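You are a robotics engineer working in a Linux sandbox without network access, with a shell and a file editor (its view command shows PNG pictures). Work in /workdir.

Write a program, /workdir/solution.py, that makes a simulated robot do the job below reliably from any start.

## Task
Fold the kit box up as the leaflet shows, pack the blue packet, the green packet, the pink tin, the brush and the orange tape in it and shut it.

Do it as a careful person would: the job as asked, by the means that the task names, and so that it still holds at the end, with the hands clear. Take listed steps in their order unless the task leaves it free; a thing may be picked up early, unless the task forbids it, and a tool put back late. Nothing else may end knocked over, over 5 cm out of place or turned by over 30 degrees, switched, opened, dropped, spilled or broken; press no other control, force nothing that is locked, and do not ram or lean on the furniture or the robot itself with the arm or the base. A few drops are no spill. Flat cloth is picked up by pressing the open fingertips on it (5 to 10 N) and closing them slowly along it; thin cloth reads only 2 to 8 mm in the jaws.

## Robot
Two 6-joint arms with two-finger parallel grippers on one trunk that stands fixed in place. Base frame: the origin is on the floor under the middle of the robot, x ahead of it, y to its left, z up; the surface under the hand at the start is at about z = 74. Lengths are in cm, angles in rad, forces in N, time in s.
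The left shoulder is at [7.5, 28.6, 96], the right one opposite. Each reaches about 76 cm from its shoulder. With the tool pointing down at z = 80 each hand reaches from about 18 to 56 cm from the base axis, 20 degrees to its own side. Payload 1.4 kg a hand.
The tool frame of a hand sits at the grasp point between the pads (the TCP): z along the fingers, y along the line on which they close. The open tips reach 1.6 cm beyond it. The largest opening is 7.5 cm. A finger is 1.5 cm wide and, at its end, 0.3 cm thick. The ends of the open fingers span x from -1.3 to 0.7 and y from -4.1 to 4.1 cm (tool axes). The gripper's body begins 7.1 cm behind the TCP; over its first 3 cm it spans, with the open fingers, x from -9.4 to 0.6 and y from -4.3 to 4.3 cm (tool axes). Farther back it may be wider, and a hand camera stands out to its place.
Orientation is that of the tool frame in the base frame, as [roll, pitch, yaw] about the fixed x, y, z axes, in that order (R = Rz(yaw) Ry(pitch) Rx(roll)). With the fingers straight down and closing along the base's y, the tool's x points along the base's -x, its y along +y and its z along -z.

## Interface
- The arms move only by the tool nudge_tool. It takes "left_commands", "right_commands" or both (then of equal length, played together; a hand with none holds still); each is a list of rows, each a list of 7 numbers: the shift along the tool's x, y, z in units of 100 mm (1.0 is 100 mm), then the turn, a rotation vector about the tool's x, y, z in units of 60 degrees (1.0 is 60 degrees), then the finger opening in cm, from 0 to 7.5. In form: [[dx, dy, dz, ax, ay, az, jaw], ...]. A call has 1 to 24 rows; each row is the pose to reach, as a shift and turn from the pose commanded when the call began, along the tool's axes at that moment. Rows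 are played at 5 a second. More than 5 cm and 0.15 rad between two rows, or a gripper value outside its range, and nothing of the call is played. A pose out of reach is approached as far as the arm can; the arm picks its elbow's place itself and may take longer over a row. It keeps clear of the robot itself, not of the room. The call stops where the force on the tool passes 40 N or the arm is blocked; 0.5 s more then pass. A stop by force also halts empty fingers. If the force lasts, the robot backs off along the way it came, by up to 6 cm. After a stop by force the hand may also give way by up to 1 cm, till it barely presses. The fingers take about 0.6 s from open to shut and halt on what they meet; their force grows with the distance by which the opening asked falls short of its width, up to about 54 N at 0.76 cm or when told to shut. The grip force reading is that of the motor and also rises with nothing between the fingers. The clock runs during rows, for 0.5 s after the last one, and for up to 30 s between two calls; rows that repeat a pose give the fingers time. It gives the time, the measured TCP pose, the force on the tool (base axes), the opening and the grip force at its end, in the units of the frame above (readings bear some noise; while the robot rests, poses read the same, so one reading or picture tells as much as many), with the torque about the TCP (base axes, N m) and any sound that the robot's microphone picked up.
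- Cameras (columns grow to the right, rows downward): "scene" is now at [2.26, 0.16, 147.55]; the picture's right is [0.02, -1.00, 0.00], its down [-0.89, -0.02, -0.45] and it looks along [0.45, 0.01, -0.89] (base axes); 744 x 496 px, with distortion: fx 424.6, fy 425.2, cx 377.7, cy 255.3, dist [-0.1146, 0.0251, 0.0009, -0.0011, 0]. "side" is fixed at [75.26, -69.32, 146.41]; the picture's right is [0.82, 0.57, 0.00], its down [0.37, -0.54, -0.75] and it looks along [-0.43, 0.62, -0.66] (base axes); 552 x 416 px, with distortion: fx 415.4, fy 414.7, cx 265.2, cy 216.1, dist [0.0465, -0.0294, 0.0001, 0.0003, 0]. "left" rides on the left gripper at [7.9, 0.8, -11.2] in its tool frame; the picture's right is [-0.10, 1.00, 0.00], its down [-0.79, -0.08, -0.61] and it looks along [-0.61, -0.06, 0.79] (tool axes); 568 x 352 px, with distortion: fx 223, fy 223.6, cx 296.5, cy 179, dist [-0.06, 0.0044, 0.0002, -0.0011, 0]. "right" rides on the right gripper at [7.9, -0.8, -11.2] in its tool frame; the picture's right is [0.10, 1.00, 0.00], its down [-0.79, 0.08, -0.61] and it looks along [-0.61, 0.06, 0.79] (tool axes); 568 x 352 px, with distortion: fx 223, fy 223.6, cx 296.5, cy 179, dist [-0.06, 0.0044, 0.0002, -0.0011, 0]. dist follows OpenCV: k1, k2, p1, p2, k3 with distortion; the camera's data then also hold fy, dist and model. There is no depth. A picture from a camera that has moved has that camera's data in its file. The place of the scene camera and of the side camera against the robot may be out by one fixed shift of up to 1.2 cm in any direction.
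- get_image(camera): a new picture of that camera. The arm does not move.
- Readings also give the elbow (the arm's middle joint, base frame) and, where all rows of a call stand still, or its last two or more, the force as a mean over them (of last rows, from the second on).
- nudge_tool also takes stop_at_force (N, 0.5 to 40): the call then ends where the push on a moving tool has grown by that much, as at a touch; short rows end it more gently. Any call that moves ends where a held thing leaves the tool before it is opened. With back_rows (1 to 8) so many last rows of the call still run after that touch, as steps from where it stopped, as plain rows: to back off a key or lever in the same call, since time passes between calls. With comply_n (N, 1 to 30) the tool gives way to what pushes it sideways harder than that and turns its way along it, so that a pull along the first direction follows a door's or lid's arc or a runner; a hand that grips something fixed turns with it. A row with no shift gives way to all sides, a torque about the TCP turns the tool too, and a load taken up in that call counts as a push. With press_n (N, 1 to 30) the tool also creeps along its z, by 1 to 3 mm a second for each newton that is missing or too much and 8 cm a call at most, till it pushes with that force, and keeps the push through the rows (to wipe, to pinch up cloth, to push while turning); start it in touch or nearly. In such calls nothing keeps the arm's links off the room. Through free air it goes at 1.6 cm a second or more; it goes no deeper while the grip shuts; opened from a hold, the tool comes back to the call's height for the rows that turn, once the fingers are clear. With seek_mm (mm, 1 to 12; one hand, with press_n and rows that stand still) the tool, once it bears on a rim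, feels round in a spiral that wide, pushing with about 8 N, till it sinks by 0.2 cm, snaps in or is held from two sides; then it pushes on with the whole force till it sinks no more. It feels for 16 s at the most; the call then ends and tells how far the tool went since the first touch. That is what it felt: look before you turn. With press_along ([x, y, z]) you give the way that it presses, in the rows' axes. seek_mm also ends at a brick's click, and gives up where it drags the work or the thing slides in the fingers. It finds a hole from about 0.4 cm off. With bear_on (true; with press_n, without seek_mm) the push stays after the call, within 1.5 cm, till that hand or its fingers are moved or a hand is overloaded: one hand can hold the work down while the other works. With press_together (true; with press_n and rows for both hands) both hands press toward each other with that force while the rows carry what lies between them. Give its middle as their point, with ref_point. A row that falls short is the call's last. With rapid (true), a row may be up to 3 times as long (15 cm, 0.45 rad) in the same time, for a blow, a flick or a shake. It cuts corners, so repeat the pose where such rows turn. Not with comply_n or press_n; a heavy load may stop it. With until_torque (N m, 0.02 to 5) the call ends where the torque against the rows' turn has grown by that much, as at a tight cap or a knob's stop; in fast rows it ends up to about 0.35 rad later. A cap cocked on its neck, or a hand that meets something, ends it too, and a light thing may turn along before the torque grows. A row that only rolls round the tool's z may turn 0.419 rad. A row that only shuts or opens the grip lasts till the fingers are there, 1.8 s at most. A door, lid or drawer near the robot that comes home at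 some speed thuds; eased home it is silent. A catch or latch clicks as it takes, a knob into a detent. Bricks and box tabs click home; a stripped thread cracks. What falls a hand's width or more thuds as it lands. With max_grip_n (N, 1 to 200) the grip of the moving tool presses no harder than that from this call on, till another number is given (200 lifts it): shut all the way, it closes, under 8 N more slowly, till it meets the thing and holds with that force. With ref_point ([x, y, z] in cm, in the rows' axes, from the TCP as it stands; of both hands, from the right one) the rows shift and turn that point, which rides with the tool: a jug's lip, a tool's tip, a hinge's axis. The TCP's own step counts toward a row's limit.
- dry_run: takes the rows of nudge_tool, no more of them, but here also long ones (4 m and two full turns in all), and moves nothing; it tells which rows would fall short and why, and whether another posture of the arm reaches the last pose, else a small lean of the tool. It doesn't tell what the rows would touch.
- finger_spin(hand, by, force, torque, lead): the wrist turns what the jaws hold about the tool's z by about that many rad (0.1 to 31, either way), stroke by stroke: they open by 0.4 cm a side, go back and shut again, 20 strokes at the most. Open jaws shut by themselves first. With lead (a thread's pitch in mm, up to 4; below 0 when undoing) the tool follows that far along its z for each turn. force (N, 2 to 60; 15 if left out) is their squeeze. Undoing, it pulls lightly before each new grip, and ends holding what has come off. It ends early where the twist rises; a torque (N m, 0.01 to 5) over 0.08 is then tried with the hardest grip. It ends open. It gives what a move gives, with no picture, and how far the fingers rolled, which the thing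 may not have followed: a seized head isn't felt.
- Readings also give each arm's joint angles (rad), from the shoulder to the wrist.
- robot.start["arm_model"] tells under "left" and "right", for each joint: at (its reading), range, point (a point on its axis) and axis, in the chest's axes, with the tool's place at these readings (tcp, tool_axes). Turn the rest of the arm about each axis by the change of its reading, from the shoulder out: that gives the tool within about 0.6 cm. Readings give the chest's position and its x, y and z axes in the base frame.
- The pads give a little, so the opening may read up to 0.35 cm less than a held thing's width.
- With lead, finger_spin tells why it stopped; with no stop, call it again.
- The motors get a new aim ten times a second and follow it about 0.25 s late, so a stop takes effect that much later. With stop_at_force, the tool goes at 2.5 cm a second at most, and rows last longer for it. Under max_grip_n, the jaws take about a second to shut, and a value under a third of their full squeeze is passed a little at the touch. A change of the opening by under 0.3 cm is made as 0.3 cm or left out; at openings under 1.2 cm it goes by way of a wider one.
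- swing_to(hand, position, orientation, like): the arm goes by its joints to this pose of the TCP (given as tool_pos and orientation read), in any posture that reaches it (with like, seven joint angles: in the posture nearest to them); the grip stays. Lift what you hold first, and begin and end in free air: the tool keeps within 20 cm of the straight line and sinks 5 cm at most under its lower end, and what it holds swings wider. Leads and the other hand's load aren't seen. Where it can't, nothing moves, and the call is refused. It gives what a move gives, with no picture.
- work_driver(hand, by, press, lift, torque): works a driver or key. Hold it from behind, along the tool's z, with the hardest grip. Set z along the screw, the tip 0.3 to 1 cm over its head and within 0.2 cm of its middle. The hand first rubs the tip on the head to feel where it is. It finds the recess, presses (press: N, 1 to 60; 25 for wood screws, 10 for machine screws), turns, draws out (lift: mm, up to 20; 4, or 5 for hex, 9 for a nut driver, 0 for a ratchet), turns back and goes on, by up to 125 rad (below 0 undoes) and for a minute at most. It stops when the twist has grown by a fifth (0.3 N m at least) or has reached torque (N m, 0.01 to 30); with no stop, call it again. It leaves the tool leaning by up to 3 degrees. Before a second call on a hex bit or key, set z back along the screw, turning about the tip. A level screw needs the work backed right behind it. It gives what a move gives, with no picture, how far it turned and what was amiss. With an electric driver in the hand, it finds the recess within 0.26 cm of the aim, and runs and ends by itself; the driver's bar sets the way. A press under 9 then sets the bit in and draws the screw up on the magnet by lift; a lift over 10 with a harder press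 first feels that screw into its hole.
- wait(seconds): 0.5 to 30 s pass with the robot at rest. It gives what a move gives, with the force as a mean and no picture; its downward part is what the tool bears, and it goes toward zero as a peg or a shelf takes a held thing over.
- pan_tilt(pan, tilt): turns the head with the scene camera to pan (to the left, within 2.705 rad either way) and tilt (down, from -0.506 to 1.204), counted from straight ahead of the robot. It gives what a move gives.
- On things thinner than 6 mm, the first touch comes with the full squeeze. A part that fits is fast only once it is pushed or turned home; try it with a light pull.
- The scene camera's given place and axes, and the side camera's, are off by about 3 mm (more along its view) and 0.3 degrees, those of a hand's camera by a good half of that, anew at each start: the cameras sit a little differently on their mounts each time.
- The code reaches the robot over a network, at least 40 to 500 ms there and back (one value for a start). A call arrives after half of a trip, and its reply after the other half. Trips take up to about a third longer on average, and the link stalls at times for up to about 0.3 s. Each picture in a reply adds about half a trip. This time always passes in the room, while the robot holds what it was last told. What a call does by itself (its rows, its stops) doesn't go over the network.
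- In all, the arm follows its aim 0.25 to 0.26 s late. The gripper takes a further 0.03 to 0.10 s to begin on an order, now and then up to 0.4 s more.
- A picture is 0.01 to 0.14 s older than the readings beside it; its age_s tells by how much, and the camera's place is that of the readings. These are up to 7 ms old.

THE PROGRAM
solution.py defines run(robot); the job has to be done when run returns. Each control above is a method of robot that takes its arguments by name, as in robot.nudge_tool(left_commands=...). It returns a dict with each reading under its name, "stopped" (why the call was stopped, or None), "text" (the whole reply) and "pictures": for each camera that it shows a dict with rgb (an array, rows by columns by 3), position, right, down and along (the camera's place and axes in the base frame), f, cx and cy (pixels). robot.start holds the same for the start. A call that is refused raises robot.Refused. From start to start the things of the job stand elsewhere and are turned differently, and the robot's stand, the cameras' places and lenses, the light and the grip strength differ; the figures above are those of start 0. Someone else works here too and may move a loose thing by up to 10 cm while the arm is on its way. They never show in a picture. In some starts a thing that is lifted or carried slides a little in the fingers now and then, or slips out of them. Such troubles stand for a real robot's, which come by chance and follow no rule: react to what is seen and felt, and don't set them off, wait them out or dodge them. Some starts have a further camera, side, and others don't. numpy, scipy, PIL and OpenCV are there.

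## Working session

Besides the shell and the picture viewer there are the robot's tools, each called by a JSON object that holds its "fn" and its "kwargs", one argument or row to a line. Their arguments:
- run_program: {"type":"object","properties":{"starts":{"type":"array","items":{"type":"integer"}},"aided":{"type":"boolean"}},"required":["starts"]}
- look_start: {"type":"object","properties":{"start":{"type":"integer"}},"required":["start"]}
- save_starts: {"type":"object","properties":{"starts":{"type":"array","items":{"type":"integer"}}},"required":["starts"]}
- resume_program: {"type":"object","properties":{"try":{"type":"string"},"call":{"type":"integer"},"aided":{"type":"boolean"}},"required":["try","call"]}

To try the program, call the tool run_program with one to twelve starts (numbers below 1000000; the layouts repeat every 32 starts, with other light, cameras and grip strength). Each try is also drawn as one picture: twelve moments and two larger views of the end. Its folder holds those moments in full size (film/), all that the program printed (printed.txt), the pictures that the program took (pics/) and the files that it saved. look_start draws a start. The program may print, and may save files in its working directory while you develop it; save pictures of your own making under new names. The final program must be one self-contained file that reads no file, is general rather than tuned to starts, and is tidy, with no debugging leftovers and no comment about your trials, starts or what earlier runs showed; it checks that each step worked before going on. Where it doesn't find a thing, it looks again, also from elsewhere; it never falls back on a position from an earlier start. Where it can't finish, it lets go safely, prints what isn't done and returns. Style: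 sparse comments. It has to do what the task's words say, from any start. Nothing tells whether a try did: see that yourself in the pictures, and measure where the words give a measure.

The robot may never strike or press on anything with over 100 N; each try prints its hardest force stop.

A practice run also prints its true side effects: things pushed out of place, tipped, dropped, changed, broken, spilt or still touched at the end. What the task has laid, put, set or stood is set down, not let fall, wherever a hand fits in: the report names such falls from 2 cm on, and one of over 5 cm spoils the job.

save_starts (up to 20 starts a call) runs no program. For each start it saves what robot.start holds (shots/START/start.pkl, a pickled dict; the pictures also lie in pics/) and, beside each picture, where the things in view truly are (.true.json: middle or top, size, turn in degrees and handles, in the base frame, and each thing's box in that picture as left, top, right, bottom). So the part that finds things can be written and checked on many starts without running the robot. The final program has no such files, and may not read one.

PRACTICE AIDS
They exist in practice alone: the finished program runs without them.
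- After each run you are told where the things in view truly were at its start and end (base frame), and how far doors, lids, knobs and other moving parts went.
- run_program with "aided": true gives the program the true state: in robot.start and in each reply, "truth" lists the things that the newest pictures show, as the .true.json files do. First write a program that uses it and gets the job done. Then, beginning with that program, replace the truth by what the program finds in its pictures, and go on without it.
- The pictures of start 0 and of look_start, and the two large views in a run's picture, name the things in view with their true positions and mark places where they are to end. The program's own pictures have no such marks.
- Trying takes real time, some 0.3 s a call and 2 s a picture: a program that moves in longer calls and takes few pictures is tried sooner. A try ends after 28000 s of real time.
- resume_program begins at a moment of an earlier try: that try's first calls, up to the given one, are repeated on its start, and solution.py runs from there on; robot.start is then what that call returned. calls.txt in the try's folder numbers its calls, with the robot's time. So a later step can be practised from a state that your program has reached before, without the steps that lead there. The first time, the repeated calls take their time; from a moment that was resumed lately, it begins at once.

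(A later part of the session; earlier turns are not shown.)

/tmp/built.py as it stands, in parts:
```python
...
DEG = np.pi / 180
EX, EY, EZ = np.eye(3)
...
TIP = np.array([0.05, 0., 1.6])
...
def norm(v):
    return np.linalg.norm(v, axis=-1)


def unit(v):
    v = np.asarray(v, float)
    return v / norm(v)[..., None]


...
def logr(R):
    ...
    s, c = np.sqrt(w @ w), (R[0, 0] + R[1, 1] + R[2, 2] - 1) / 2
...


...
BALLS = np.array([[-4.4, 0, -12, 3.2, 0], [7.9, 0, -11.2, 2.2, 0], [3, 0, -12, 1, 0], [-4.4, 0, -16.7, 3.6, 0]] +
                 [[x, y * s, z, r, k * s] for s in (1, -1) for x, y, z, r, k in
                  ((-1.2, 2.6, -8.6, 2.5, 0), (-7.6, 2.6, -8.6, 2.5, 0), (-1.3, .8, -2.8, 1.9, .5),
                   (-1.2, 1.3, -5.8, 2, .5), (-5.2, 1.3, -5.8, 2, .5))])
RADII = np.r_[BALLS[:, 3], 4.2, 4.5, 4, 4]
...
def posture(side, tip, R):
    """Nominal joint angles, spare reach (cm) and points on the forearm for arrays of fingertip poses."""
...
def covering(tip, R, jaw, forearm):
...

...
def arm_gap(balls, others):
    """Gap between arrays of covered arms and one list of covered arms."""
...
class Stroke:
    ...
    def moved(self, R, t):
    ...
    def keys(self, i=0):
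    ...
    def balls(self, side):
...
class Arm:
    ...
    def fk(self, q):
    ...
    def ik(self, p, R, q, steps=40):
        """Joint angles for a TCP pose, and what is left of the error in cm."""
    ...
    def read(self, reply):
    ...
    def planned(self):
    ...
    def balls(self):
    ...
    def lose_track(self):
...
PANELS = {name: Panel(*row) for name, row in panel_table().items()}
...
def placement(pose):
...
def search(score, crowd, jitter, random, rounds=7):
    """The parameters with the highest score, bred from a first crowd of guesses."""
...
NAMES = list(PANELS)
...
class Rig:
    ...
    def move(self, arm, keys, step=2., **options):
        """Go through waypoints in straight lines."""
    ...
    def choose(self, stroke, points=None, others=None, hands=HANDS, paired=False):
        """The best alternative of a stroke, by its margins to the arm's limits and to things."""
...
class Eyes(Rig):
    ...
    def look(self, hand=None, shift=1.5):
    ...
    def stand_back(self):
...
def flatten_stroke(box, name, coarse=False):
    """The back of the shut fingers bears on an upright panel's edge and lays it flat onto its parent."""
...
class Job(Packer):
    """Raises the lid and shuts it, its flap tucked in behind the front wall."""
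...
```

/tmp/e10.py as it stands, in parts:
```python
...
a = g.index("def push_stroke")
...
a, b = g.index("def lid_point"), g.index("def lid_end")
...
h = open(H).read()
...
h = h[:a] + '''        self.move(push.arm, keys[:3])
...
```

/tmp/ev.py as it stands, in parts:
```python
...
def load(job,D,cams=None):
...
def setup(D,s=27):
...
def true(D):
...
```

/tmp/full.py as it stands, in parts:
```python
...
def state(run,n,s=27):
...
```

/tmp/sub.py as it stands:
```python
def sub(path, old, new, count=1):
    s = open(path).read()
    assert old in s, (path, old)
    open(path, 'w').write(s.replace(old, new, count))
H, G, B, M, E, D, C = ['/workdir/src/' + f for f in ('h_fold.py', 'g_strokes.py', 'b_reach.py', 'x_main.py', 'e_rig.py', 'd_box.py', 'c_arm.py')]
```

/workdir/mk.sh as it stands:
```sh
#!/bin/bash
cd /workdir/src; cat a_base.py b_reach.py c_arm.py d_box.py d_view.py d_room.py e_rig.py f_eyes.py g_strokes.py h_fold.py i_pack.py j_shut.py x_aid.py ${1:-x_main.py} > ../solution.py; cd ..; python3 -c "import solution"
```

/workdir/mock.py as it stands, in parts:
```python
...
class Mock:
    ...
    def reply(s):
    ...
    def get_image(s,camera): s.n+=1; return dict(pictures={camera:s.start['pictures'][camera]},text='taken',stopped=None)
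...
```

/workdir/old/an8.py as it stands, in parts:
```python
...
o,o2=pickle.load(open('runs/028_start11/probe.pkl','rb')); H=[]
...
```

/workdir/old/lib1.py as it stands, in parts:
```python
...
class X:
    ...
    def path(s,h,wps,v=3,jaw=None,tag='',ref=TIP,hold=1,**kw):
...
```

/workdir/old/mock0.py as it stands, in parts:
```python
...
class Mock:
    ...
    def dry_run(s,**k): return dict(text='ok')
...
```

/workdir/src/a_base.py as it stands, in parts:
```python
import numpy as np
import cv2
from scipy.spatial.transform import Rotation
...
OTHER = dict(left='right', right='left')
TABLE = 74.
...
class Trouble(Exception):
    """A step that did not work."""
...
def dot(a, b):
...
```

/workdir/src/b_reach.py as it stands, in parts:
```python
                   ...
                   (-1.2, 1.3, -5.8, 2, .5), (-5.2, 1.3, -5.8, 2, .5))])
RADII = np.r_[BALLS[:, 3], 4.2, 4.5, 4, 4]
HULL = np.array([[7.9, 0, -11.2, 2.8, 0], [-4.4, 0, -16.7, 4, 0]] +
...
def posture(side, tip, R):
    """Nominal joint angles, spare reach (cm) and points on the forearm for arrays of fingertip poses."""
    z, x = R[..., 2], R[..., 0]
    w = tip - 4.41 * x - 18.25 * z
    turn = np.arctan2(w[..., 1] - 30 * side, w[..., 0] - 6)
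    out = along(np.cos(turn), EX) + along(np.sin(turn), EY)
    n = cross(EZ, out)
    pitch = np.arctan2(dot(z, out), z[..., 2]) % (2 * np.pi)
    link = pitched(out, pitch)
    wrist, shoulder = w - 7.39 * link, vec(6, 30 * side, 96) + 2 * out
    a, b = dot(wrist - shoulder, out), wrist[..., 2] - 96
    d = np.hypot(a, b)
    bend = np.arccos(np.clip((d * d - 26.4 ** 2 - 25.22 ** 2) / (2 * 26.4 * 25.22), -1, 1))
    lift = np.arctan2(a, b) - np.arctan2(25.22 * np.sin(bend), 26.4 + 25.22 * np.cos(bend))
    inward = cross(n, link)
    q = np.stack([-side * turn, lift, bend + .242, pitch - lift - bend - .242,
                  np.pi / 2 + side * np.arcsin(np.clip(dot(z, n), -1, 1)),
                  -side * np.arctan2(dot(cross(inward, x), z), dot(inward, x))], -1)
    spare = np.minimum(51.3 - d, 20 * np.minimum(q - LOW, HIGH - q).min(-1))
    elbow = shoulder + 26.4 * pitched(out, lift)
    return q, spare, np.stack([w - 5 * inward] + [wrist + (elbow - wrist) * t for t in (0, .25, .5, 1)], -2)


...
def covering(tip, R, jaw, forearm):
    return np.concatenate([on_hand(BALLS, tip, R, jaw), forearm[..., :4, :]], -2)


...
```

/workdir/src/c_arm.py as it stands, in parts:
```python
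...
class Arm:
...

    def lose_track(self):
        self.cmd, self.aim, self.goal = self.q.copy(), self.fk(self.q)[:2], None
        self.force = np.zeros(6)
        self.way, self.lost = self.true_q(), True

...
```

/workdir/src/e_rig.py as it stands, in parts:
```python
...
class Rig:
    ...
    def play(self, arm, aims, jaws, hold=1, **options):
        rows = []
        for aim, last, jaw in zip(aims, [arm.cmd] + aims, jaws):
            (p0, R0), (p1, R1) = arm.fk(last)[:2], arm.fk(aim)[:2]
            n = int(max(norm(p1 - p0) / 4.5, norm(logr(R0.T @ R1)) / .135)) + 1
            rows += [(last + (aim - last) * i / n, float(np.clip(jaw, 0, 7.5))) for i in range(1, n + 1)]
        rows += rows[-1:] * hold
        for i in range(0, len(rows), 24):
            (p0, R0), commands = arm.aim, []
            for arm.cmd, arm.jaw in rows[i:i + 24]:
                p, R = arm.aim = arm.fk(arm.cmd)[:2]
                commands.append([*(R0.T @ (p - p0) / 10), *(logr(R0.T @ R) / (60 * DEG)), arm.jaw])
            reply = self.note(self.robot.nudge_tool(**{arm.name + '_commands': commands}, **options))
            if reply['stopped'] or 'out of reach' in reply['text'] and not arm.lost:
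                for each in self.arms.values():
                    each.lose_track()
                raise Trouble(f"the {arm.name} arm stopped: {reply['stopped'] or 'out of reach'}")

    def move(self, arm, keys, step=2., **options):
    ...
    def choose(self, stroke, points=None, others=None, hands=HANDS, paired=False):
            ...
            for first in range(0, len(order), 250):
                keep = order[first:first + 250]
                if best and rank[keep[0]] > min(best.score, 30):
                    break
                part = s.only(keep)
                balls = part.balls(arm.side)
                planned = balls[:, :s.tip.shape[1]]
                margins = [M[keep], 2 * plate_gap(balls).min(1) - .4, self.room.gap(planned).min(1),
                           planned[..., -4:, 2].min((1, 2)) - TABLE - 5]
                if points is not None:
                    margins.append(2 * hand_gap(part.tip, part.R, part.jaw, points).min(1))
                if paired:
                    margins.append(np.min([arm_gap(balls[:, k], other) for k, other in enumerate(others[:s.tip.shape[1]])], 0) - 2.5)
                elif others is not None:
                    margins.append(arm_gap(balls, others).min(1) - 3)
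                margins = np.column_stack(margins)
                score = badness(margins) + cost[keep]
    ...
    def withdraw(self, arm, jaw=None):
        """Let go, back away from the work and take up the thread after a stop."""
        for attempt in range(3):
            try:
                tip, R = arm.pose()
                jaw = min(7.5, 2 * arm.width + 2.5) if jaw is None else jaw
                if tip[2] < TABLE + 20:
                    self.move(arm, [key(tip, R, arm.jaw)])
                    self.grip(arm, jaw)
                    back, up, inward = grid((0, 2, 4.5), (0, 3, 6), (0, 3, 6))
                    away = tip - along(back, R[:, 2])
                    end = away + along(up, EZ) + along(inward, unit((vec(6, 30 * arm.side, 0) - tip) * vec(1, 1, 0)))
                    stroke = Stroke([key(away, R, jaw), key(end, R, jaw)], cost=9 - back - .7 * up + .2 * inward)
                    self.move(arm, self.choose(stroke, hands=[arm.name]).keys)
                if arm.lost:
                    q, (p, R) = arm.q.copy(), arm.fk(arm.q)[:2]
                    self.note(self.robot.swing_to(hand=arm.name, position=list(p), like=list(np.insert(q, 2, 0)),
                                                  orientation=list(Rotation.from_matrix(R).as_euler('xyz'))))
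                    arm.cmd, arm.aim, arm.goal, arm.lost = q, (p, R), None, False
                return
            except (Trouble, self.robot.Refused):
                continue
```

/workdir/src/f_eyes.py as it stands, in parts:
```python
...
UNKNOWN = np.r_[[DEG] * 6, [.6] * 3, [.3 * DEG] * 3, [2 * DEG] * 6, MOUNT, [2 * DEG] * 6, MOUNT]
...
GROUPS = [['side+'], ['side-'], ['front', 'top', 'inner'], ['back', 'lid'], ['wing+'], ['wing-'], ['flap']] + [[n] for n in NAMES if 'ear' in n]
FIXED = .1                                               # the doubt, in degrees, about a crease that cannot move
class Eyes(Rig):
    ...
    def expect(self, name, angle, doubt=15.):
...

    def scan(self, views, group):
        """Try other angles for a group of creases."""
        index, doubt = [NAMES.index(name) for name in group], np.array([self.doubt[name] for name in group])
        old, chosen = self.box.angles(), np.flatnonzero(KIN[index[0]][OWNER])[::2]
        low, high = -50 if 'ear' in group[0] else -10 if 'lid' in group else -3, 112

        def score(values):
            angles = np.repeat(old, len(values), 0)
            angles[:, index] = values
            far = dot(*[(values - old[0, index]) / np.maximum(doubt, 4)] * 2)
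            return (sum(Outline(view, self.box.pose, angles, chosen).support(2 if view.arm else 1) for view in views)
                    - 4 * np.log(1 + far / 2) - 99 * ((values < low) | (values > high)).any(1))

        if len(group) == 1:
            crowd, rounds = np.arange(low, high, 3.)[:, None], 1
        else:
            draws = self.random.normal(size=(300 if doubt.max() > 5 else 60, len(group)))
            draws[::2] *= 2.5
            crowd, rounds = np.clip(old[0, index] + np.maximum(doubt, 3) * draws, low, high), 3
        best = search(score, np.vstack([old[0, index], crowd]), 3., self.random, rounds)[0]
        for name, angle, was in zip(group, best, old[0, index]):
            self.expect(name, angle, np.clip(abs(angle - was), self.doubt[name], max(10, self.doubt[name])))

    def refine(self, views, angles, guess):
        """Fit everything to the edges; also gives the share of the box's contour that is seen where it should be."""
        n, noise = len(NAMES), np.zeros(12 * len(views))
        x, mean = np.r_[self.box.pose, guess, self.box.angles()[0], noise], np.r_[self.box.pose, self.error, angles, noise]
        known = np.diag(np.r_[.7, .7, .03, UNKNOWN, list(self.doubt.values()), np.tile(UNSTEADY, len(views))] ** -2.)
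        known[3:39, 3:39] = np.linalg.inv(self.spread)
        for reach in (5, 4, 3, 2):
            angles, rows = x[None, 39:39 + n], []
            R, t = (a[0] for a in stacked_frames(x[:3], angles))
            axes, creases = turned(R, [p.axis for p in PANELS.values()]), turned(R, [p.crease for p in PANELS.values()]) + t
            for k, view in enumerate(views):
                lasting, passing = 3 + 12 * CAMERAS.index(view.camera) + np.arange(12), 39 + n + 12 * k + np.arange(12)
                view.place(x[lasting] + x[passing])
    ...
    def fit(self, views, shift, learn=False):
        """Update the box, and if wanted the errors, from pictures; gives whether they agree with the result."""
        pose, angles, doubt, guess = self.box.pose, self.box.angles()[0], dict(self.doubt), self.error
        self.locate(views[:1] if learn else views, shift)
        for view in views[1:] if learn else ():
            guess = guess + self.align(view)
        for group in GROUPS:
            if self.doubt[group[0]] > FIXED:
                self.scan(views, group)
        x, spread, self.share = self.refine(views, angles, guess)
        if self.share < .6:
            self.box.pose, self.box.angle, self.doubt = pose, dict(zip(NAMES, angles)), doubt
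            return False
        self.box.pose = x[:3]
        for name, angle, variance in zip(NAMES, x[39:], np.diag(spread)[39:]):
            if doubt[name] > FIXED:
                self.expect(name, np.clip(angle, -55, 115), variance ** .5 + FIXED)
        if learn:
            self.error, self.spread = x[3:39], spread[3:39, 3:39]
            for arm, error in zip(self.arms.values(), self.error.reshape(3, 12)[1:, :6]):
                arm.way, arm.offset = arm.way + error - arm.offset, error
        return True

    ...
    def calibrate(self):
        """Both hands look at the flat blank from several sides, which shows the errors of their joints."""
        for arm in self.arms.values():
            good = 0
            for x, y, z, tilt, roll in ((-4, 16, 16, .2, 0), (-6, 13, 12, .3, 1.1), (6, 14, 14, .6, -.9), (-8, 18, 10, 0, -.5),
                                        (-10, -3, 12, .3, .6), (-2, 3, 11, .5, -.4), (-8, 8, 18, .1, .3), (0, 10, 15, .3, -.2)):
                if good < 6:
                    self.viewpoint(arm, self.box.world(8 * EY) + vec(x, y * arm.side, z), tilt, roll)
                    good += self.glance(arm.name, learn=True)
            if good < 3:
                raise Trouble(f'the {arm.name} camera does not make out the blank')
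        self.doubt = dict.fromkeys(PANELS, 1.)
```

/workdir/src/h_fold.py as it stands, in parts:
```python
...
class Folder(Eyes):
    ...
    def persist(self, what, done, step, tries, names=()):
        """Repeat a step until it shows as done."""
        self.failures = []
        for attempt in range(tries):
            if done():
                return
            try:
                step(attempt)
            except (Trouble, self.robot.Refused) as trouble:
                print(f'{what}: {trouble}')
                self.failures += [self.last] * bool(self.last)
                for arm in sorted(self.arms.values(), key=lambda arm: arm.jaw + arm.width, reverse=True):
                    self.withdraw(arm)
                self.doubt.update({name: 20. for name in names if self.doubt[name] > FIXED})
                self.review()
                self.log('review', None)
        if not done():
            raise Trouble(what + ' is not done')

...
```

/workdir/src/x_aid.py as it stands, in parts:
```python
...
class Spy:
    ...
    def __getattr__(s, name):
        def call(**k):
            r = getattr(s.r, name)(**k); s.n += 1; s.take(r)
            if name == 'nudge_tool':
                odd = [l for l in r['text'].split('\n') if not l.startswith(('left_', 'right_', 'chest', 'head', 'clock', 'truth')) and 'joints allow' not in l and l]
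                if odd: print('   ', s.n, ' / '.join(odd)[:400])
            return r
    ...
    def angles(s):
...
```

```bash
cd /workdir; cat old/an8.py | cut -c1-250; cat > /tmp/a.py <<'E'
exec(open('/tmp/full.py').read())
import glob,re
out,out2=pickle.load(open('/workdir/runs/028_start11/probe.pkl','rb'))
print([o['t'][:400] for o in out[:8]])
E
python3 /tmp/a.py
```

```text
from cam import start
exec(open('src/a_base.py').read()+open('src/b_reach.py').read()+open('src/c_arm.py').read())
np.set_printoptions(precision=2,suppress=True)
st=start(11); rng=np.random.default_rng(0)
for h in HANDS:
    a=Arm(h,st)
    for _ in range(3):
        q=a.q+rng.normal(0,.3,6); p,R,P,A=a.fk(q); Q,s,c=posture(a.side,p,R); print(Q-q,s.round(1),c[-3]-P[3],P[4]-c[7],R.T@A[4])
import pickle,re
o,o2=pickle.load(open('runs/028_start11/probe.pkl','rb')); H=[]
for s in o:
    m=re.findall(r'(left|right) hand would fall short[^(]*\(row (\d+): (the arm would meet the other arm);',s['t'])
    if not(m and min(int(k[1]) for k in m)>2): continue
    k=int(m[0][1])-2; H.append(arm_gap(posture(1,s['c']+s['d']*s['ss'][k]/2,s['l'][0])[2],posture(-1,s['c']-s['d']*s['ss'][k]/2,s['r'][0])[2]))
print(np.sort(H).round(1)); H=[]
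for s in o2:
    m=re.findall(r'\(row (\d+): ([^;]*);',s['t'])
    if not m or int(m[0][0])<=2 or 'body' not in m[0][1]: continue
    H.append(plate_gap(posture(-1,s['c']+s['d']*s['ss'][int(m[0][0])-2],s['r'][0])[2]))
print(np.percentile(H,[0,10,50,90,100]))
['every row is in reach', 'every row is in reach', 'every row is in reach', 'right hand would fall short: row 1, 2 (row 1: joint 4, 6 at its end (1 is at the shoulder); short by 1.1 cm and 0.227 rad; another posture of the arm reaches the last pose)', 'every row is in reach', 'every row is in reach', 'every row is in reach', 'every row is in reach']
```

```bash
cd /workdir; cat > /tmp/a.py <<'E'
exec(open('/tmp/full.py').read())
import glob,re
out,out2=pickle.load(open('/workdir/runs/028_start11/probe.pkl','rb'))
H=[];F=[]
for s in out:
    m=re.findall(r'(left|right) hand would fall short[^(]*\(row (\d+): (the arm would meet the other arm);',s['t'])
    def g(k):
        B=[]
        for sg,(R,q) in ((1,s['l']),(-1,s['r'])):
            tip=s['c']+sg*s['d']*s['ss'][k]/2+R@TIP; B.append(covering(tip,R,s['jaw'],posture(sg,tip,R)[2]))
        return arm_gap(B[0][None],B[1])[0]
    if s['t'].startswith('every'): F.append(g(21))
    if not(m and min(int(k[1]) for k in m)>2): continue
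    H.append(g(int(m[0][1])-2))
print(len(H),np.sort(H).round(1)); print(len(F),np.percentile(F,[0,5,25,50]))
E
python3 /tmp/a.py
```

```text
32 [-3.7 -3.4 -3.2 -3.2 -3.  -2.8 -2.5 -2.3 -2.3 -2.2 -2.2 -2.2 -1.9 -1.3 -1.3 -1.2 -0.9 -0.9 -0.8 -0.6 -0.6 -0.   0.1  0.2  0.7  0.7  0.8  0.8  0.9  1.   1.   1.1]
458 [-7.41 -5.32 -3.52 -2.71]
```

```bash
cd /workdir; cat > /tmp/a.py <<'E'
exec(open('/tmp/full.py').read())
for n in (288,329):
    job,D=state('063',n); L,Rr=job.arms['left'],job.arms['right']
    s=flatten_stroke(job.box,'side-').moved(*placement(job.box.pose)); tip,R=L.planned()
    i=(norm(s.tip[:,0]-tip)+10*norm(norm(s.R[:,0]-R))).argmin(); keys=s.keys(i)
    rec=[]
    def play(arm,aims,jaws,**k): rec.extend(aims); arm.cmd=aims[-1]
    job.play=play; job.move(L,keys[:2]); rec.clear(); job.move(L,keys[2:9],step=1.)
    P=Rr.fk(Rr.cmd)[2]; print(P.round(1))
    for k,q in enumerate(rec):
        p,R,_,_=L.fk(q); b=covering(p+R@TIP,R,0.,posture(1,p+R@TIP,R)[2])
        line=np.linspace(P[2],P[3],9); d=norm(b[:,None]-line)-RADII[:,None]
        print(k+1,arm_gap(b[None],Rr.balls()).round(1),d.min(0).round(1),d.min(1).argmin())
E
python3 /tmp/a.py
```

```text
[[  6.  -30.   91.9]
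 [  7.9 -29.5  96. ]
 [ 31.4 -23.2 106.4]
 [ 52.5 -17.5  93.8]
 [ 54.3 -17.   85.6]
 [ 49.8 -18.6  83.3]]
1 [8.] [11.5 10.6 10.5 10.9 12.  13.6 15.6 17.8 20.3] 14
2 [7.6] [11.5 10.5 10.2 10.6 11.6 13.2 15.1 17.3 19.8] 14
3 [6.8] [11.4 10.3  9.8 10.  10.8 12.3 14.1 16.3 18.7] 14
4 [6.] [11.4 10.1  9.4  9.4 10.1 11.4 13.2 15.3 17.7] 14
5 [5.5] [11.8 10.2  9.3  9.   9.5 10.7 12.3 14.4 16.8] 14
6 [5.] [12.2 10.4  9.3  8.8  9.  10.  11.5 13.5 15.8] 14
7 [4.6] [12.6 10.7  9.3  8.6  8.6  9.3 10.8 12.6 14.9] 14
8 [4.5] [13.  11.3  9.8  8.8  8.6  9.1 10.3 12.  14.1] 14
9 [5.] [13.3 12.1 10.5  9.4  9.   9.3 10.4 12.  14. ] 14
10 [5.5] [13.7 12.6 11.2 10.   9.5  9.7 10.5 12.  13.9] 14
11 [6.] [14.2 13.  12.  10.7 10.1 10.1 10.8 12.1 13.8] 14
12 [6.] [14.9 13.5 12.7 11.8 11.1 10.9 11.5 12.6 14.2] 14
13 [6.] [15.6 14.2 13.2 12.8 12.2 11.9 12.3 13.2 14.6] 14
14 [5.9] [15.9 14.5 13.5 13.  12.6 12.3 12.6 13.5 14.8] 14
15 [5.9] [16.2 14.8 13.7 13.2 13.1 12.8 13.  13.8 15.1] 14
[[  6.  -30.   91.9]
 [  7.9 -29.4  96. ]
 [ 31.9 -21.8 104. ]
 [ 52.9 -15.2  91.7]
 [ 54.7 -14.6  83.5]
 [ 50.1 -15.9  81.2]]
1 [6.9] [10.6  9.7  9.4  9.8 10.9 12.6 14.6 16.9 19.4] 14
2 [6.6] [10.7  9.6  9.2  9.6 10.6 12.2 14.2 16.4 18.9] 14
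3 [6.1] [10.7  9.5  9.   9.2 10.1 11.6 13.6 15.8 18.3] 14
4 [5.7] [10.8  9.5  8.8  8.9  9.7 11.1 13.  15.2 17.7] 14
5 [5.1] [11.2  9.7  8.8  8.6  9.2 10.4 12.2 14.3 16.7] 14
6 [4.7] [11.6  9.9  8.8  8.4  8.7  9.8 11.4 13.5 15.8] 14
7 [4.2] [12.  10.1  8.8  8.1  8.2  9.1 10.6 12.6 14.9] 14
8 [4.1] [12.7 10.7  9.2  8.3  8.1  8.7 10.1 11.9 14.1] 14
9 [4.3] [13.4 11.3  9.7  8.7  8.4  8.8 10.  11.7 13.8] 14
10 [4.7] [14.  12.  10.3  9.2  8.7  9.  10.  11.6 13.6] 14
11 [5.1] [14.3 12.7 10.9  9.7  9.1  9.3 10.1 11.6 13.5] 14
12 [5.4] [14.8 13.5 11.9 10.6  9.9  9.9 10.6 11.8 13.6] 14
13 [5.4] [15.3 14.  13.  11.6 10.8 10.7 11.2 12.3 13.9] 14
14 [5.4] [15.5 14.2 13.2 12.1 11.2 11.  11.5 12.5 14. ] 14
15 [5.5] [15.8 14.4 13.4 12.5 11.7 11.4 11.8 12.7 14.2] 14
```

```bash
cd /workdir; cat >> /tmp/a.py <<'E'
    if n==288: pickle.dump((rec,Rr.cmd,Rr.q),open('/tmp/rec.pkl','wb'))
E
python3 /tmp/a.py >/dev/null; cat > /tmp/p.py <<'E'

import re
def run(robot):
    job = Job(robot); L, R = job.arms['left'], job.arms['right']
    rec, rc, rq = pickle.load(open('/tmp/rec.pkl', 'rb'))
    job.stand_back()
    def up(a, q, h=9):
        p, Q = a.fk(q)[:2]; return a.ik(p + h * EZ, Q, q)[0]
    def rows(a, qs):
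        p0, R0 = a.aim
        return [[*(R0.T @ (p - p0) / 10), *(logr(R0.T @ Q) / (60 * DEG)), a.jaw] for q in qs for p, Q in [a.fk(q)[:2]]]
    def go(a, q):
        job.play(a, list(np.linspace(a.cmd, q, 12)[1:]), [0.] * 11)
    print(robot.dry_run(left_commands=rows(L, [up(L, rec[0])] + rec), right_commands=rows(R, [up(R, rc)] + [rc] * len(rec)))['text'])
    print(robot.dry_run(left_commands=rows(L, [up(L, rec[0])] + rec), right_commands=rows(R, [up(R, rq)] + [rq] * len(rec)))['text'])
    go(R, up(R, rc)); go(L, up(L, rec[0]))
    print(robot.dry_run(left_commands=rows(L, [up(L, q) for q in rec]))['text'])
    print(robot.dry_run(left_commands=rows(L, rec))['text'])
    for d in (EX, -EY, EZ, unit(EX - EY)):
        p, Q = L.fk(up(L, rec[10]))[:2]
        print(d, robot.dry_run(left_commands=rows(L, [L.ik(p + k * d, Q, rec[10])[0] for k in range(20)]))['text'])
    try: job.play(L, [up(L, q) for q in rec], [0.] * len(rec))
    except Trouble as t: print(t)
    print(job.heard[-900:]); robot.get_image(camera='scene'); robot.get_image(camera='side')
E
./mk.sh /tmp/p.py
```

```text
(no output)
```

{"fn": "run_program", "kwargs": {
  "starts": [27],
  "aided": true
}}

```text
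start 27: the program ran to its end; ended at 18 s after 15 calls; force stops 0; side effects: none; picture: runs/064_start27/film.png
truly, at the start (base frame, cm): kit box middle [44.3, -5.6, 74.1], turned 5.0 degrees; blue packet middle [36.0, -42.2, 74.9], turned -77.0 degrees; kit box inside top [44.3, -5.4, 74.3], turned 5.0 degrees; green packet middle [52.5, -47.4, 74.9], turned 61.0 degrees; pink tin middle [57.8, -34.0, 74.8], turned 19.0 degrees; brush middle [42.0, 37.0, 74.9], turned -46.0 degrees; orange tape middle [62.8, 32.6, 74.9], turned -150.0 degrees; kit box lid flap middle [41.6, 28.0, 74.1], turned to 0.0 degrees (shut 90.0, open 0.0); kit box left lid wing middle [30.8, 16.7, 74.1], turned to 0.0 degrees (shut 90.0, open 0.0); kit box lid middle [42.5, 17.3, 74.1], turned to 0.0 degrees (shut 90.0, open 0.0); kit box left front ear middle [32.6, -18.3, 74.1], turned to -0.0 degrees (shut 90.0, open 0.0); kit box inner wall middle [45.7, -23.0, 74.1], turned to -0.0 degrees (shut 90.0, open 0.0); kit box right lid wing middle [54.1, 18.6, 74.1], turned to 0.0 degrees (shut 90.0, open 0.0); kit box wall top middle [45.4, -20.1, 74.1], turned to -0.0 degrees (shut 90.0, open 0.0); kit box left back ear middle [30.7, 5.1, 74.1], turned to 0.0 degrees (shut 90.0, open 0.0)
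truly, at the end (base frame, cm): kit box middle [44.3, -5.6, 74.1], turned 5.0 degrees; blue packet middle [36.0, -42.2, 74.9], turned -77.0 degrees; kit box inside top [44.3, -5.4, 74.3], turned 5.0 degrees; green packet middle [52.5, -47.4, 74.9], turned 61.0 degrees; pink tin middle [57.8, -34.0, 74.8], turned 19.0 degrees; brush middle [42.0, 37.0, 74.9], turned -46.0 degrees; orange tape middle [62.8, 32.6, 74.9], turned -150.0 degrees; kit box front wall middle [45.2, -17.2, 74.1], turned to -0.0 degrees (shut 90.0, open 0.0); kit box wall top middle [45.4, -20.1, 74.1], turned to -0.0 degrees (shut 90.0, open 0.0); kit box inner wall middle [45.7, -23.0, 74.1], turned to -0.0 degrees (shut 90.0, open 0.0); kit box left side middle [31.6, -6.6, 74.1], turned to 0.0 degrees (shut 90.0, open 0.0); kit box left back ear middle [30.7, 5.1, 74.1], turned to 0.0 degrees (shut 90.0, open 0.0); kit box right front ear middle [57.9, -16.3, 74.1], turned to -0.0 degrees (shut 90.0, open 0.0); kit box back wall middle [43.4, 6.1, 74.1], turned to -0.0 degrees (shut 90.0, open 0.0); kit box left front ear middle [32.6, -18.3, 74.1], turned to -0.0 degrees (shut 90.0, open 0.0); kit box right side middle [57.0, -4.6, 74.1], turned to 0.0 degrees (shut 90.0, open 0.0)
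truly, parts that move: kit box lid flap turns from 90 (shut) to 0 (open) degrees: 0 at the start, 0 to 0 on the way, 0 at the end; kit box left lid wing turns from 90 (shut) to 0 (open) degrees: 0 at the start, 0 to 0 on the way, 0 at the end; kit box lid turns from 90 (shut) to 0 (open) degrees: 0 at the start, 0 to 0 on the way, 0 at the end; kit box left front ear turns from 90 (shut) to 0 (open) degrees: -0 at the start, -0 to -0 on the way, -0 at the end; kit box inner wall turns from 90 (shut) to 0 (open) degrees: -0 at the start, -0 to -0 on the way, -0 at the end; kit box right lid wing turns from 90 (shut) to 0 (open) degrees: 0 at the start, 0 to 0 on the way, 0 at the end; kit box wall top turns from 90 (shut) to 0 (open) degrees: -0 at the start, -0 to -0 on the way, -0 at the end; kit box left back ear turns from 90 (shut) to 0 (open) degrees: 0 at the start, 0 to 0 on the way, 0 at the end
every row is in reach
every row is in reach
every row is in reach
every row is in reach
[1. 0. 0.] left hand would fall short: row 12, 13, 14, 15, 16, 17, 18, 19, 20 (row 12: the arm would meet the other arm; short by 1.0 cm and 0.0 rad; another posture of the arm reaches the last pose)
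[-0. -1. -0.] left hand would fall short: row 6, 7, 8, 9, 10, 11, 12, 13, 14, 15, 16, 17, 18, 19, 20 (row 6: the arm would meet the other arm; short by 0.4 cm and 0.0 rad; no clear posture reaches the last pose from here; it does with the tool turned by [-0.262, -0.017, -0.035] rad about the base axes)
[0. 0. 1.] left hand would fall short: row 12, 13, 14, 15, 16, 17, 18, 19, 20 (row 12: the arm would meet the other arm; short by 0.6 cm and 0.0 rad; no clear posture reaches the last pose from here; it does with the tool turned by [-0.175, -0.192, 0.0] rad about the base axes)
[ 0.7 -0.7  0. ] left hand would fall short: row 8, 9, 10, 11, 12, 13, 14, 15, 16, 17, 18, 19, 20 (row 8: the arm would meet the other arm; short by 0.5 cm and 0.0 rad; no clear posture reaches the last pose from here; it does with the tool turned by [0.0, -0.262, 0.035] rad about the base axes)
est axes: [[1.0, 0.0, 0.0], [0.0, 1.0, 0.0], [0.0, 0.0, 1.0]]
head pan, tilt: [0.024, 1.08]clock: 17.6
left_tool_pos: [32.73, -1.56, 80.86]
left_orientation: [3.119, -0.002, 1.632]
left_contact_force: [-1.9, 0.9, 1.7]
left_wrist_torque: [0.01, 0.01, 0.03]
left_grip_width: 0.0
left_finger_force: 39.6
left_joint angles: [0.934, 0.815, 0.0, 1.37, 0.946, 1.59, -0.576]
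left_elbow: [18.61, 12.89, 114.1]
right_tool_pos: [46.2, -16.65, 79.73]
right_orientation: [-2.904, 0.115, 1.82]
right_contact_force: [-2.6, -1.4, -0.3]
right_wrist_torque: [0.03, -0.04, 0.03]
right_grip_width: 0.0
right_finger_force: 37.0
right_joint angles: [0.26, 0.972, 0.0, 1.134, 1.274, 1.681, 1.607]
right_elbow: [29.0, -23.9, 110.9]
left joints allow a turn about the tool's z of: [1.396, -2.793]
chest position: [0.0, -0.0, 96.01]
chest axes: [[1.0, 0.0, 0.0], [0.0, 1.0, 0.0], [0.0, 0.0, 1.0]]
head pan, tilt: [0.024, 1.08]
```

```bash
cd /workdir; cat > /tmp/a.py <<'E'
exec(open('/tmp/full.py').read())
for n,D in look('063',0).items():
    if n>120: print(n,*[(h[0],((a['cmd']-a['q'])/DEG).round(1),a['force'][2].round()) for h,a in D['arms'].items()])
E
python3 /tmp/a.py | sed 's/array//g; s/np.float64//g'; sed -n '158,170p;286,304p' runs/063_start27/calls.txt
```

```text
124 ('l', ([-0.5, -0.4, -1. ,  0.4,  0.5,  0.3]), (0.0)) ('r', ([ 0.2,  1.1,  0.5, -0.8,  0.5, -0.9]), (0.0))
129 ('l', ([-0.5, -0.4, -0.9,  0.4,  0.5,  0.3]), (0.0)) ('r', ([ 0.2, -0.6, -1.2,  1.1, -0.7, -0.5]), (0.0))
133 ('l', ([-0.5, -0.3, -0.8,  0.4,  0.4,  0.2]), (0.0)) ('r', ([-0.2,  1.7, -1.6,  1. , -0.7,  0.9]), (0.0))
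142 ('l', ([-0.4, -0.2, -0.6,  0.3,  0.4,  0.2]), (0.0)) ('r', ([-0.2,  1.2, -0.6,  1.1, -0.6, -0.5]), (0.0))
145 ('l', ([-0.4, -0.3, -0.6,  0.3,  0.4,  0.2]), (0.0)) ('r', ([-0.1, -1.8,  0.8, -0.7, -0.7,  0.7]), (0.0))
154 ('l', ([-0.4, -0. , -0.6,  0.4,  0.3,  0.1]), (0.0)) ('r', ([-0.2,  1. , -0.3,  0.8, -0.9, -0.5]), (0.0))
158 ('l', ([ 0.2,  0.7, -0. , -0.9, -0.9, -0.5]), (0.0)) ('r', ([ 0.2, -0.5,  0.7, -0.6,  0.2, -0.2]), (0.0))
161 ('l', ([-0.3,  0.9,  0. , -1.1, -1.4,  0.9]), (0.0)) ('r', ([ 0.2, -0.5,  0.7, -0.6,  0.2, -0.3]), (0.0))
169 ('l', ([-0.2, -0.5,  0.6, -0.6,  0.9,  0.9]), (0.0)) ('r', ([-0.1,  0. , -0. , -0. , -0. , -0.1]), (0.0))
172 ('l', ([-0.1, -0.5,  0.5, -0.5,  0.9,  0.8]), (0.0)) ('r', ([-0.1,  1.2, -1.3, -0.2, -0.5,  1.1]), (0.0))
180 ('l', ([-0.1, -0.4,  0.3, -0.5,  0.9,  0.8]), (0.0)) ('r', ([-0.1, -1.8, -0.5,  0.4,  0.1,  0.6]), (0.0))
183 ('l', ([-0. , -0.4,  0.3, -0.5,  0.9,  0.8]), (0.0)) ('r', ([-0.5,  0.9, -0.7,  0.6,  0.7, -0.9]), (0.0))
192 ('l', ([ 0. , -0.4,  0.2, -0.4,  0.7,  0.7]), (0.0)) ('r', ([-0.1,  1.4, -0.9,  1.1, -0.6, -0.4]), (0.0))
196 ('l', ([ 0. , -0.3,  0.2, -0.4,  0.7,  0.7]), (0.0)) ('r', ([ 0.3,  1.4, -1.1,  0.8, -0.8, -0.9]), (0.0))
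200 ('l', ([ 0. , -0.3,  0.1, -0.4,  0.7,  0.7]), (0.0)) ('r', ([-0.2,  1.2, -0. ,  0.4, -1. ,  0.7]), (0.0))
208 ('l', ([-0.1, -0. , -0. ,  0. ,  0. ,  0. ]), (0.0)) ('r', ([-0.3, -0.3,  0.4, -0.6,  0.5, -1. ]), (0.0))
211 ('l', ([-0.1,  0. , -0. , -0. ,  0. ,  0.1]), (0.0)) ('r', ([ 0.1,  1.4, -1.2, -0. , -0.4, -0.7]), (0.0))
220 ('l', ([-0.1, -0. ,  0. ,  0. ,  0. ,  0. ]), (0.0)) ('r', ([-0.2,  1.2, -0.7,  1. , -0.7, -0.7]), (0.0))
223 ('l', ([-0.1,  0. , -0. , -0. ,  0. ,  0.1]), (0.0)) ('r', ([ 0.3, -1.7,  0.7, -0.6, -0.6,  0.9]), (0.0))
232 ('l', ([-0.1,  0. , -0. , -0. ,  0. ,  0.1]), (0.0)) ('r', ([-0.3,  1.4, -1.2,  1.4, -0.8, -0.8]), (0.0))
236 ('l', ([-0.1,  0. , -0. , -0. ,  0. ,  0.1]), (0.0)) ('r', ([-0.4,  1. ,  0.1,  0.2, -1. ,  0.9]), (0.0))
244 ('l', ([-0.1,  0. , -0. , -0. ,  0. ,  0.1]), (0.0)) ('r', ([-0.1, -1.4, -0.2,  0.8, -0.8, -0.6]), (0.0))
248 ('l', ([ 0.2,  0.5, -0.5,  0.1,  0.6, -0.5]), (0.0)) ('r', ([-0.4, -0.6,  0.7,  0.6,  0.6, -0.9]), (0.0))
256 ('l', ([-0.1, -1. , -1.6,  1.1, -0.5, -0.6]), (0.0)) ('r', ([-0.5, -0.6,  0.5,  0.5,  0.5, -0.9]), (0.0))
261 ('l', ([-0.4, -0.1,  0.3,  0.4, -0.8,  0.7]), (0.0)) ('r', ([ 0.7,  0.8,  0.2, -0.9, -0.5,  1.7]), (0.0))
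265 ('l', ([-0.1,  1. , -0.9, -0.6, -0.3, -0.7]), (0.0)) ('r', ([ 0.5,  5.2,  1.9,  3.8,  6.8, -1. ]), (-16.0))
270 ('l', ([-0.4, -1.5, -0.6,  0.6, -0.8, -0.8]), (0.0)) ('r', ([ 0.5,  5.2,  1.9,  3.9,  6.9, -0.9]), (-16.0))
275 ('l', ([-0.1, -0.8,  0.7,  0.5,  0.5,  0.8]), (0.0)) ('r', ([-0.3,  1. , -0.6,  0.7,  0.5,  0.9]), (0.0))
280 ('l', ([-0. , -0.8,  0.5,  0.5,  0.6,  0.9]), (0.0)) ('r', ([-0.2, -2. , -0.5,  0.5,  0.4, -0.3]), (0.0))
283 ('l', ([-0. , -0.7,  0.5,  0.5,  0.6,  0.9]), (0.0)) ('r', ([ 0. , -2.3,  1. ,  0.3, -0.6, -0.7]), (0.0))
288 ('l', ([-0. ,  1.2, -1.1, -0.4,  0.4, -0.7]), (0.0)) ('r', ([ 0.2,  5.3,  2.3, -7.4,  5.5,  1.5]), (-16.0))
303 ('l', ([-0.4, -0.8,  0.6, -0.5, -0.7,  0.4]), (0.0)) ('r', ([-0.8, -0.7,  0.4, -0.4,  0.1, -1.3]), (0.0))
306 ('l', ([-0.4, -0.7,  0.5, -0.4, -0.7,  0.3]), (0.0)) ('r', ([ 0. ,  1.2, -1.6,  1.2, -0.5,  1.1]), (0.0))
321 ('l', ([-0.2, -0.6,  0.4, -0.5, -0.5,  0.6]), (0.0)) ('r', ([-0.1, -0.9,  0.9, -0.8,  0.1, -0.9]), (0.0))
324 ('l', ([-0.2, -0.6,  0.4, -0.5, -0.5,  0.6]), (0.0)) ('r', ([-0.1,  1.3, -1.5,  1. , -0.7,  1.1]), (0.0))
329 ('l', ([-0.2,  1.1, -0.8, -0.5,  0.4, -1.1]), (0.0)) ('r', ([-0.3,  6. ,  2. , -6.9,  9.7,  1.5]), (-16.0))
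344 ('l', ([-0.3, -0.3,  0.6, -0.8, -0.5,  0.6]), (0.0)) ('r', ([-0.3, -0.4,  0.5, -0.8,  0.6, -1.2]), (0.0))
347 ('l', ([-0.2, -0.4,  0.6, -0.8, -0.5,  0.6]), (0.0)) ('r', ([-0.2,  2.2, -3.1,  2.2, -0.8,  0.9]), (0.0))
350 ('l', ([-0.3, -0.4,  0.6, -0.8, -0.5,  0.6]), (0.0)) ('r', ([-0.2,  2.5, -3.1,  2. , -0.6, -0.2]), (0.0))
368 ('l', ([-0.5, -0.4,  0.6, -0.7, -0.4,  0.6]), (0.0)) ('r', ([-2.6, -1.7,  4.4, -4.8, -2.2, -3.1]), (0.0))
158 284.1 s get_image
159 286.3 s nudge_tool
160 286.4 s get_image
161 286.5 s get_image
162 288.6 s nudge_tool
163 289.4 s swing_to
164 290.4 s nudge_tool
165 291.8 s nudge_tool
166 294.0 s nudge_tool
167 294.8 s swing_to
168 300.0 s nudge_tool
169 300.1 s get_image
170 304.4 s nudge_tool
286 532.0 s nudge_tool
287 532.1 s get_image
288 532.3 s get_image
289 534.5 s nudge_tool
290 538.4 s nudge_tool
291 541.2 s nudge_tool
292 542.0 s nudge_tool
293 543.4 s nudge_tool
294 544.2 s nudge_tool
295 545.0 s swing_to
296 546.0 s nudge_tool
297 547.4 s nudge_tool
298 549.6 s nudge_tool
299 550.4 s swing_to
300 555.8 s nudge_tool
301 557.4 s nudge_tool
302 561.2 s nudge_tool
303 561.2 s get_image
304 566.8 s nudge_tool
```

```bash
cd /workdir; cat > /tmp/a.py <<'E'
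exec(open('/tmp/full.py').read())
rec, rc, rq = pickle.load(open('/tmp/rec.pkl', 'rb'))
job,D=state('063',288); L,Rr=job.arms['left'],job.arms['right']
def up(a,q,h=9):
    p, Q = a.fk(q)[:2]; return a.ik(p + h * EZ, Q, q)[0]
def rep(p,R,qr):
    P=Rr.fk(qr)[2]; b=covering(p+R@TIP,R,0.,posture(1,p+R@TIP,R)[2]); line=np.linspace(P[2],P[3],5); d=norm(b[:,None]-line)-RADII[:,None]
    pr,Qr=Rr.fk(qr)[:2]
    print(d.min(0).round(1),d.argmin(0),arm_gap(b[None],covering(pr+Qr@TIP,Qr,0.,posture(-1,pr+Qr@TIP,Qr)[2])))
p,Q=L.fk(up(L,rec[10]))[:2]
for d,k in ((EX,10),(-EY,4.6),(EZ,10.4),(unit(EX-EY),6.5)): rep(p+k*d,Q,up(Rr,rc))
s=flatten_stroke(job.box,'side-').moved(*placement(job.box.pose)); tip,R=L.planned()
i=(norm(s.tip[:,0]-tip)+10*norm(norm(s.R[:,0]-R))).argmin(); keys=s.keys(i)
for k in (0,-2,-1): rep(keys[k][0]-keys[k][1]@TIP,keys[k][1],rc)
E
python3 /tmp/a.py
```

```text
[17.9 13.4  9.3  5.8  5.6] [15 15 14 14 14] [-2.74]
[ 9.3  6.3  5.3  8.  12.8] [15 14 14 14 14] [1.29]
[10.8  7.9  8.  11.  15.3] [14 14 14 14  5] [3.98]
[11.1  7.3  4.   4.1  8. ] [15 15 14 14 14] [-0.05]
[ 8.8  9.  11.9 16.4 21.7] [14 14 14 14 14] [7.9]
[11.3  9.6 10.6 14.  18.6] [14 14 14 14 14] [6.62]
[ 8.7  8.2 10.6 15.  20.2] [14 14 14 14 14] [6.62]
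```

```bash
cd /workdir; python3 - <<'E'
import sys; sys.path.append('/tmp')
from sub import *
F='/workdir/src/f_eyes.py'; A='/workdir/src/a_base.py'; X='/workdir/src/x_aid.py'
sub(B,"RADII = np.r_[BALLS[:, 3], 4.2, 4.5, 4, 4]","RADII = np.r_[BALLS[:, 3], 4.2, 4.5, 4, 4.5, 6.5, 7]")
sub(B,"for t in (0, .25, .5, 1)], -2)","for t in (0, .25, .5, .75, 1)], -2)")
sub(B,"forearm[..., :4, :]], -2)","forearm], -2)")
sub(E,"planned[..., -4:, 2]","planned[..., len(BALLS):, 2]")
sub(A,"import numpy as np\n","import re\n\nimport numpy as np\n")
sub(E,"""            if reply['stopped'] or 'out of reach' in reply['text'] and not arm.lost:
                for each in self.arms.values():
                    each.lose_track()
                raise Trouble(f"the {arm.name} arm stopped: {reply['stopped'] or 'out of reach'}")
""","""            if reply['stopped']:
                for each in self.arms.values():
                    each.lose_track(each.q)
                raise Trouble(f"the {arm.name} arm {reply['stopped']}")
            short = re.search(r'out of reach[^:]*: row (\\d+)', reply['text'])
            if short:
                arm.lose_track(rows[i + int(short[1]) - 1][0])
                raise Trouble(f'the {arm.name} arm fell short')
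""")
sub(C,"""    def lose_track(self):
        self.cmd, self.aim, self.goal = self.q.copy(), self.fk(self.q)[:2], None
""","""    def lose_track(self, cmd):
        self.cmd, self.aim, self.goal = cmd, self.fk(cmd)[:2], None
""")
sub(E,"""                    self.move(arm, self.choose(stroke, hands=[arm.name]).keys)
""","""                    self.move(arm, self.choose(stroke, others=self.arms[OTHER[arm.name]].balls(), hands=[arm.name]).keys)
""")
sub(E,"""                if tip[2] < TABLE + 20:
""","""                if tip[2] < TABLE + 20 and attempt < 2:
""")
sub(F,"""        self.doubt = dict.fromkeys(PANELS, 1.)
""","")
sub(H,"""                self.doubt.update({name: 20. for name in names if self.doubt[name] > FIXED})
""","""                self.doubt.update(dict.fromkeys(names, 20.))
""")
sub(F,'''    def scan(self, views, group):
        """Try other angles for a group of creases."""
        index, doubt = [NAMES.index(name) for name in group], np.array([self.doubt[name] for name in group])
        old, chosen''','''    def scan(self, views, group, expected):
        """Try other angles for a group of creases; gives how far that changed them."""
        index, doubt = [NAMES.index(name) for name in group], np.array([self.doubt[name] for name in group])
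        old, chosen''')
sub(F,"far = dot(*[(values - old[0, index]) / np.maximum(doubt, 4)] * 2)","far = dot(*[(values - expected[index]) / np.maximum(doubt, 4)] * 2)")
sub(F,"np.clip(old[0, index] + np.maximum(doubt, 3) * draws, low, high), 3","np.clip(expected[index] + np.maximum(doubt, 3) * draws, low, high), 3")
sub(F,"""        for name, angle, was in zip(group, best, old[0, index]):
            self.expect(name, angle, np.clip(abs(angle - was), self.doubt[name], max(10, self.doubt[name])))
""","""        self.box.angle.update(zip(group, best))
        return abs(best - old[0, index]).max()
""")
sub(F,"""        known = np.diag(np.r_[.7, .7, .03, UNKNOWN, list(self.doubt.values()), np.tile""","""        doubt = np.maximum(list(self.doubt.values()), np.minimum(abs(self.box.angles()[0] - angles), 10))
        known = np.diag(np.r_[.7, .7, .03, UNKNOWN, doubt, np.tile""")
sub(F,"""        for group in GROUPS:
            if self.doubt[group[0]] > FIXED:
                self.scan(views, group)
        x, spread, self.share = self.refine(views, angles, guess)
        if self.share < .6:
            self.box.pose, self.box.angle, self.doubt = pose, dict(zip(NAMES, angles)), doubt
            return False
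        self.box.pose = x[:3]
        for name, angle, variance in zip(NAMES, x[39:], np.diag(spread)[39:]):
            if doubt[name] > FIXED:
                self.expect(name, np.clip(angle, -55, 115), variance ** .5 + FIXED)
""","""        free = [name for name in NAMES if self.doubt[name] > FIXED]
        for again in range(3):
            change = max([self.scan(views, group, angles) for group in GROUPS if set(group) & set(free)], default=0)
            if again and change < 7:
                break
            x, spread, self.share = self.refine(views, angles, guess)
            self.box.pose = x[:3]
            self.box.angle.update({name: x[39 + NAMES.index(name)] for name in free})
        if self.share < .6:
            self.box.pose, self.box.angle = pose, dict(zip(NAMES, angles))
            return False
        for name in free:
            i = 39 + NAMES.index(name)
            self.expect(name, np.clip(x[i], -55, 115), spread[i, i] ** .5 + FIXED)
""")
sub(F,"pose, angles, doubt, guess = self.box.pose, self.box.angles()[0], dict(self.doubt), self.error","pose, angles, guess = self.box.pose, self.box.angles()[0], self.error")
sub(X,"'clock', 'truth'))","'clock', 'truth', 'stops so far'))")
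E
./mk.sh; cat > /tmp/a.py <<'E'
exec(open('/tmp/full.py').read())
for n,D in look('063',0).items():
    if n<120: continue
    job,views=setup(D); t=time.time()
    for k in ('base','front','top','inner','back','lid','flap','wing+','wing-'): job.expect(k,0.,FIXED)
    ok=job.fit(views,D['shift']); p,T=true(D)
    print(n,ok,'%.2f %.1fs'%(job.share,time.time()-t),(job.box.pose-p)*(1,1,57),' '.join('%s %.0f/%.0f'%(k,job.box.angle[k],T[k]) for k in T if abs(T[k]-job.box.angle[k])>3.5))
E
python3 /tmp/a.py
```

```text
120 True 0.98 0.2s [-0.15 -0.31 -0.82] 
124 True 0.94 0.2s [-0.09 -0.26 -0.79] 
129 True 0.95 0.2s [-0.03 -0.17 -0.93] 
133 True 0.96 0.2s [ 0.04 -0.13 -0.8 ] 
142 True 0.96 0.2s [ 0.05 -0.13 -0.22] 
145 True 0.96 0.2s [ 0.04 -0.15 -0.23] 
154 True 0.96 0.2s [ 0.07 -0.13 -0.86] 
158 True 0.88 0.2s [-0.04 -0.26 -0.94] side+ 15/11
161 True 0.95 0.2s [-0.02 -0.28 -0.91] 
169 True 0.95 0.1s [-0.09 -0.22 -0.97] 
172 True 0.96 0.2s [ 0.04 -0.15 -0.88] 
180 True 0.96 0.2s [-0.03 -0.2  -0.74] side+ 12/8
183 True 0.96 0.2s [ 0.01 -0.2  -0.71] 
192 True 0.96 0.2s [ 0.03 -0.16 -0.29] 
196 True 0.87 0.2s [-0.02 -0.18 -0.36] side+ 19/12
200 True 0.96 0.2s [ 0.05 -0.18 -0.28] 
208 True 0.95 0.1s [-0.06 -0.2  -0.9 ] side+ 16/12
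211 True 0.94 0.3s [ 0.17 -0.08 -0.83] 
220 True 0.90 0.2s [ 0.16 -0.03 -0.03] 
223 True 0.93 0.2s [ 0.16 -0.03 -0.04] 
232 True 0.92 0.2s [-0.03 -0.09 -0.45] side+ 19/28 back ear+ 5/1
236 True 0.94 0.2s [-0.09 -0.13 -0.46] side+ 22/28 back ear+ 6/1
244 True 0.95 0.3s [-0.18 -0.17 -0.96] back ear+ 3/-1
248 True 0.92 0.2s [-0.04 -0.32 -0.92] 
256 True 0.93 0.2s [-0.06 -0.31 -1.  ] 
261 True 0.97 0.2s [-0.16 -0.14 -1.04] 
265 True 0.95 0.2s [-0.05 -0.29 -1.14] 
270 True 0.95 0.2s [ 0.03 -0.29 -1.09] 
275 True 0.96 0.2s [-0.14 -0.18 -0.72] 
280 True 0.96 0.3s [-0.05 -0.21 -0.05] 
283 True 0.97 0.2s [-0.09 -0.18 -0.11] 
288 True 0.93 0.2s [-0.03 -0.46 -0.29] 
303 True 0.97 0.2s [-0.1  -0.32 -0.71] 
306 True 0.96 0.2s [-0.05 -0.27 -0.69] 
321 True 0.97 0.1s [-0.09 -0.25 -0.58] 
324 True 0.96 0.2s [-0.04 -0.21 -0.55] 
329 True 0.92 0.3s [-0.02 -0.34 -0.71] 
344 True 0.96 0.1s [-0.13 -0.27 -0.65] 
347 True 0.94 0.2s [-0.06 -0.23 -0.62] back ear- -2/-37
350 True 0.93 0.2s [-0.05 -0.23 -0.59] back ear- -3/-37
368 True 0.97 0.1s [-0.1  -0.32 -0.12] 
```

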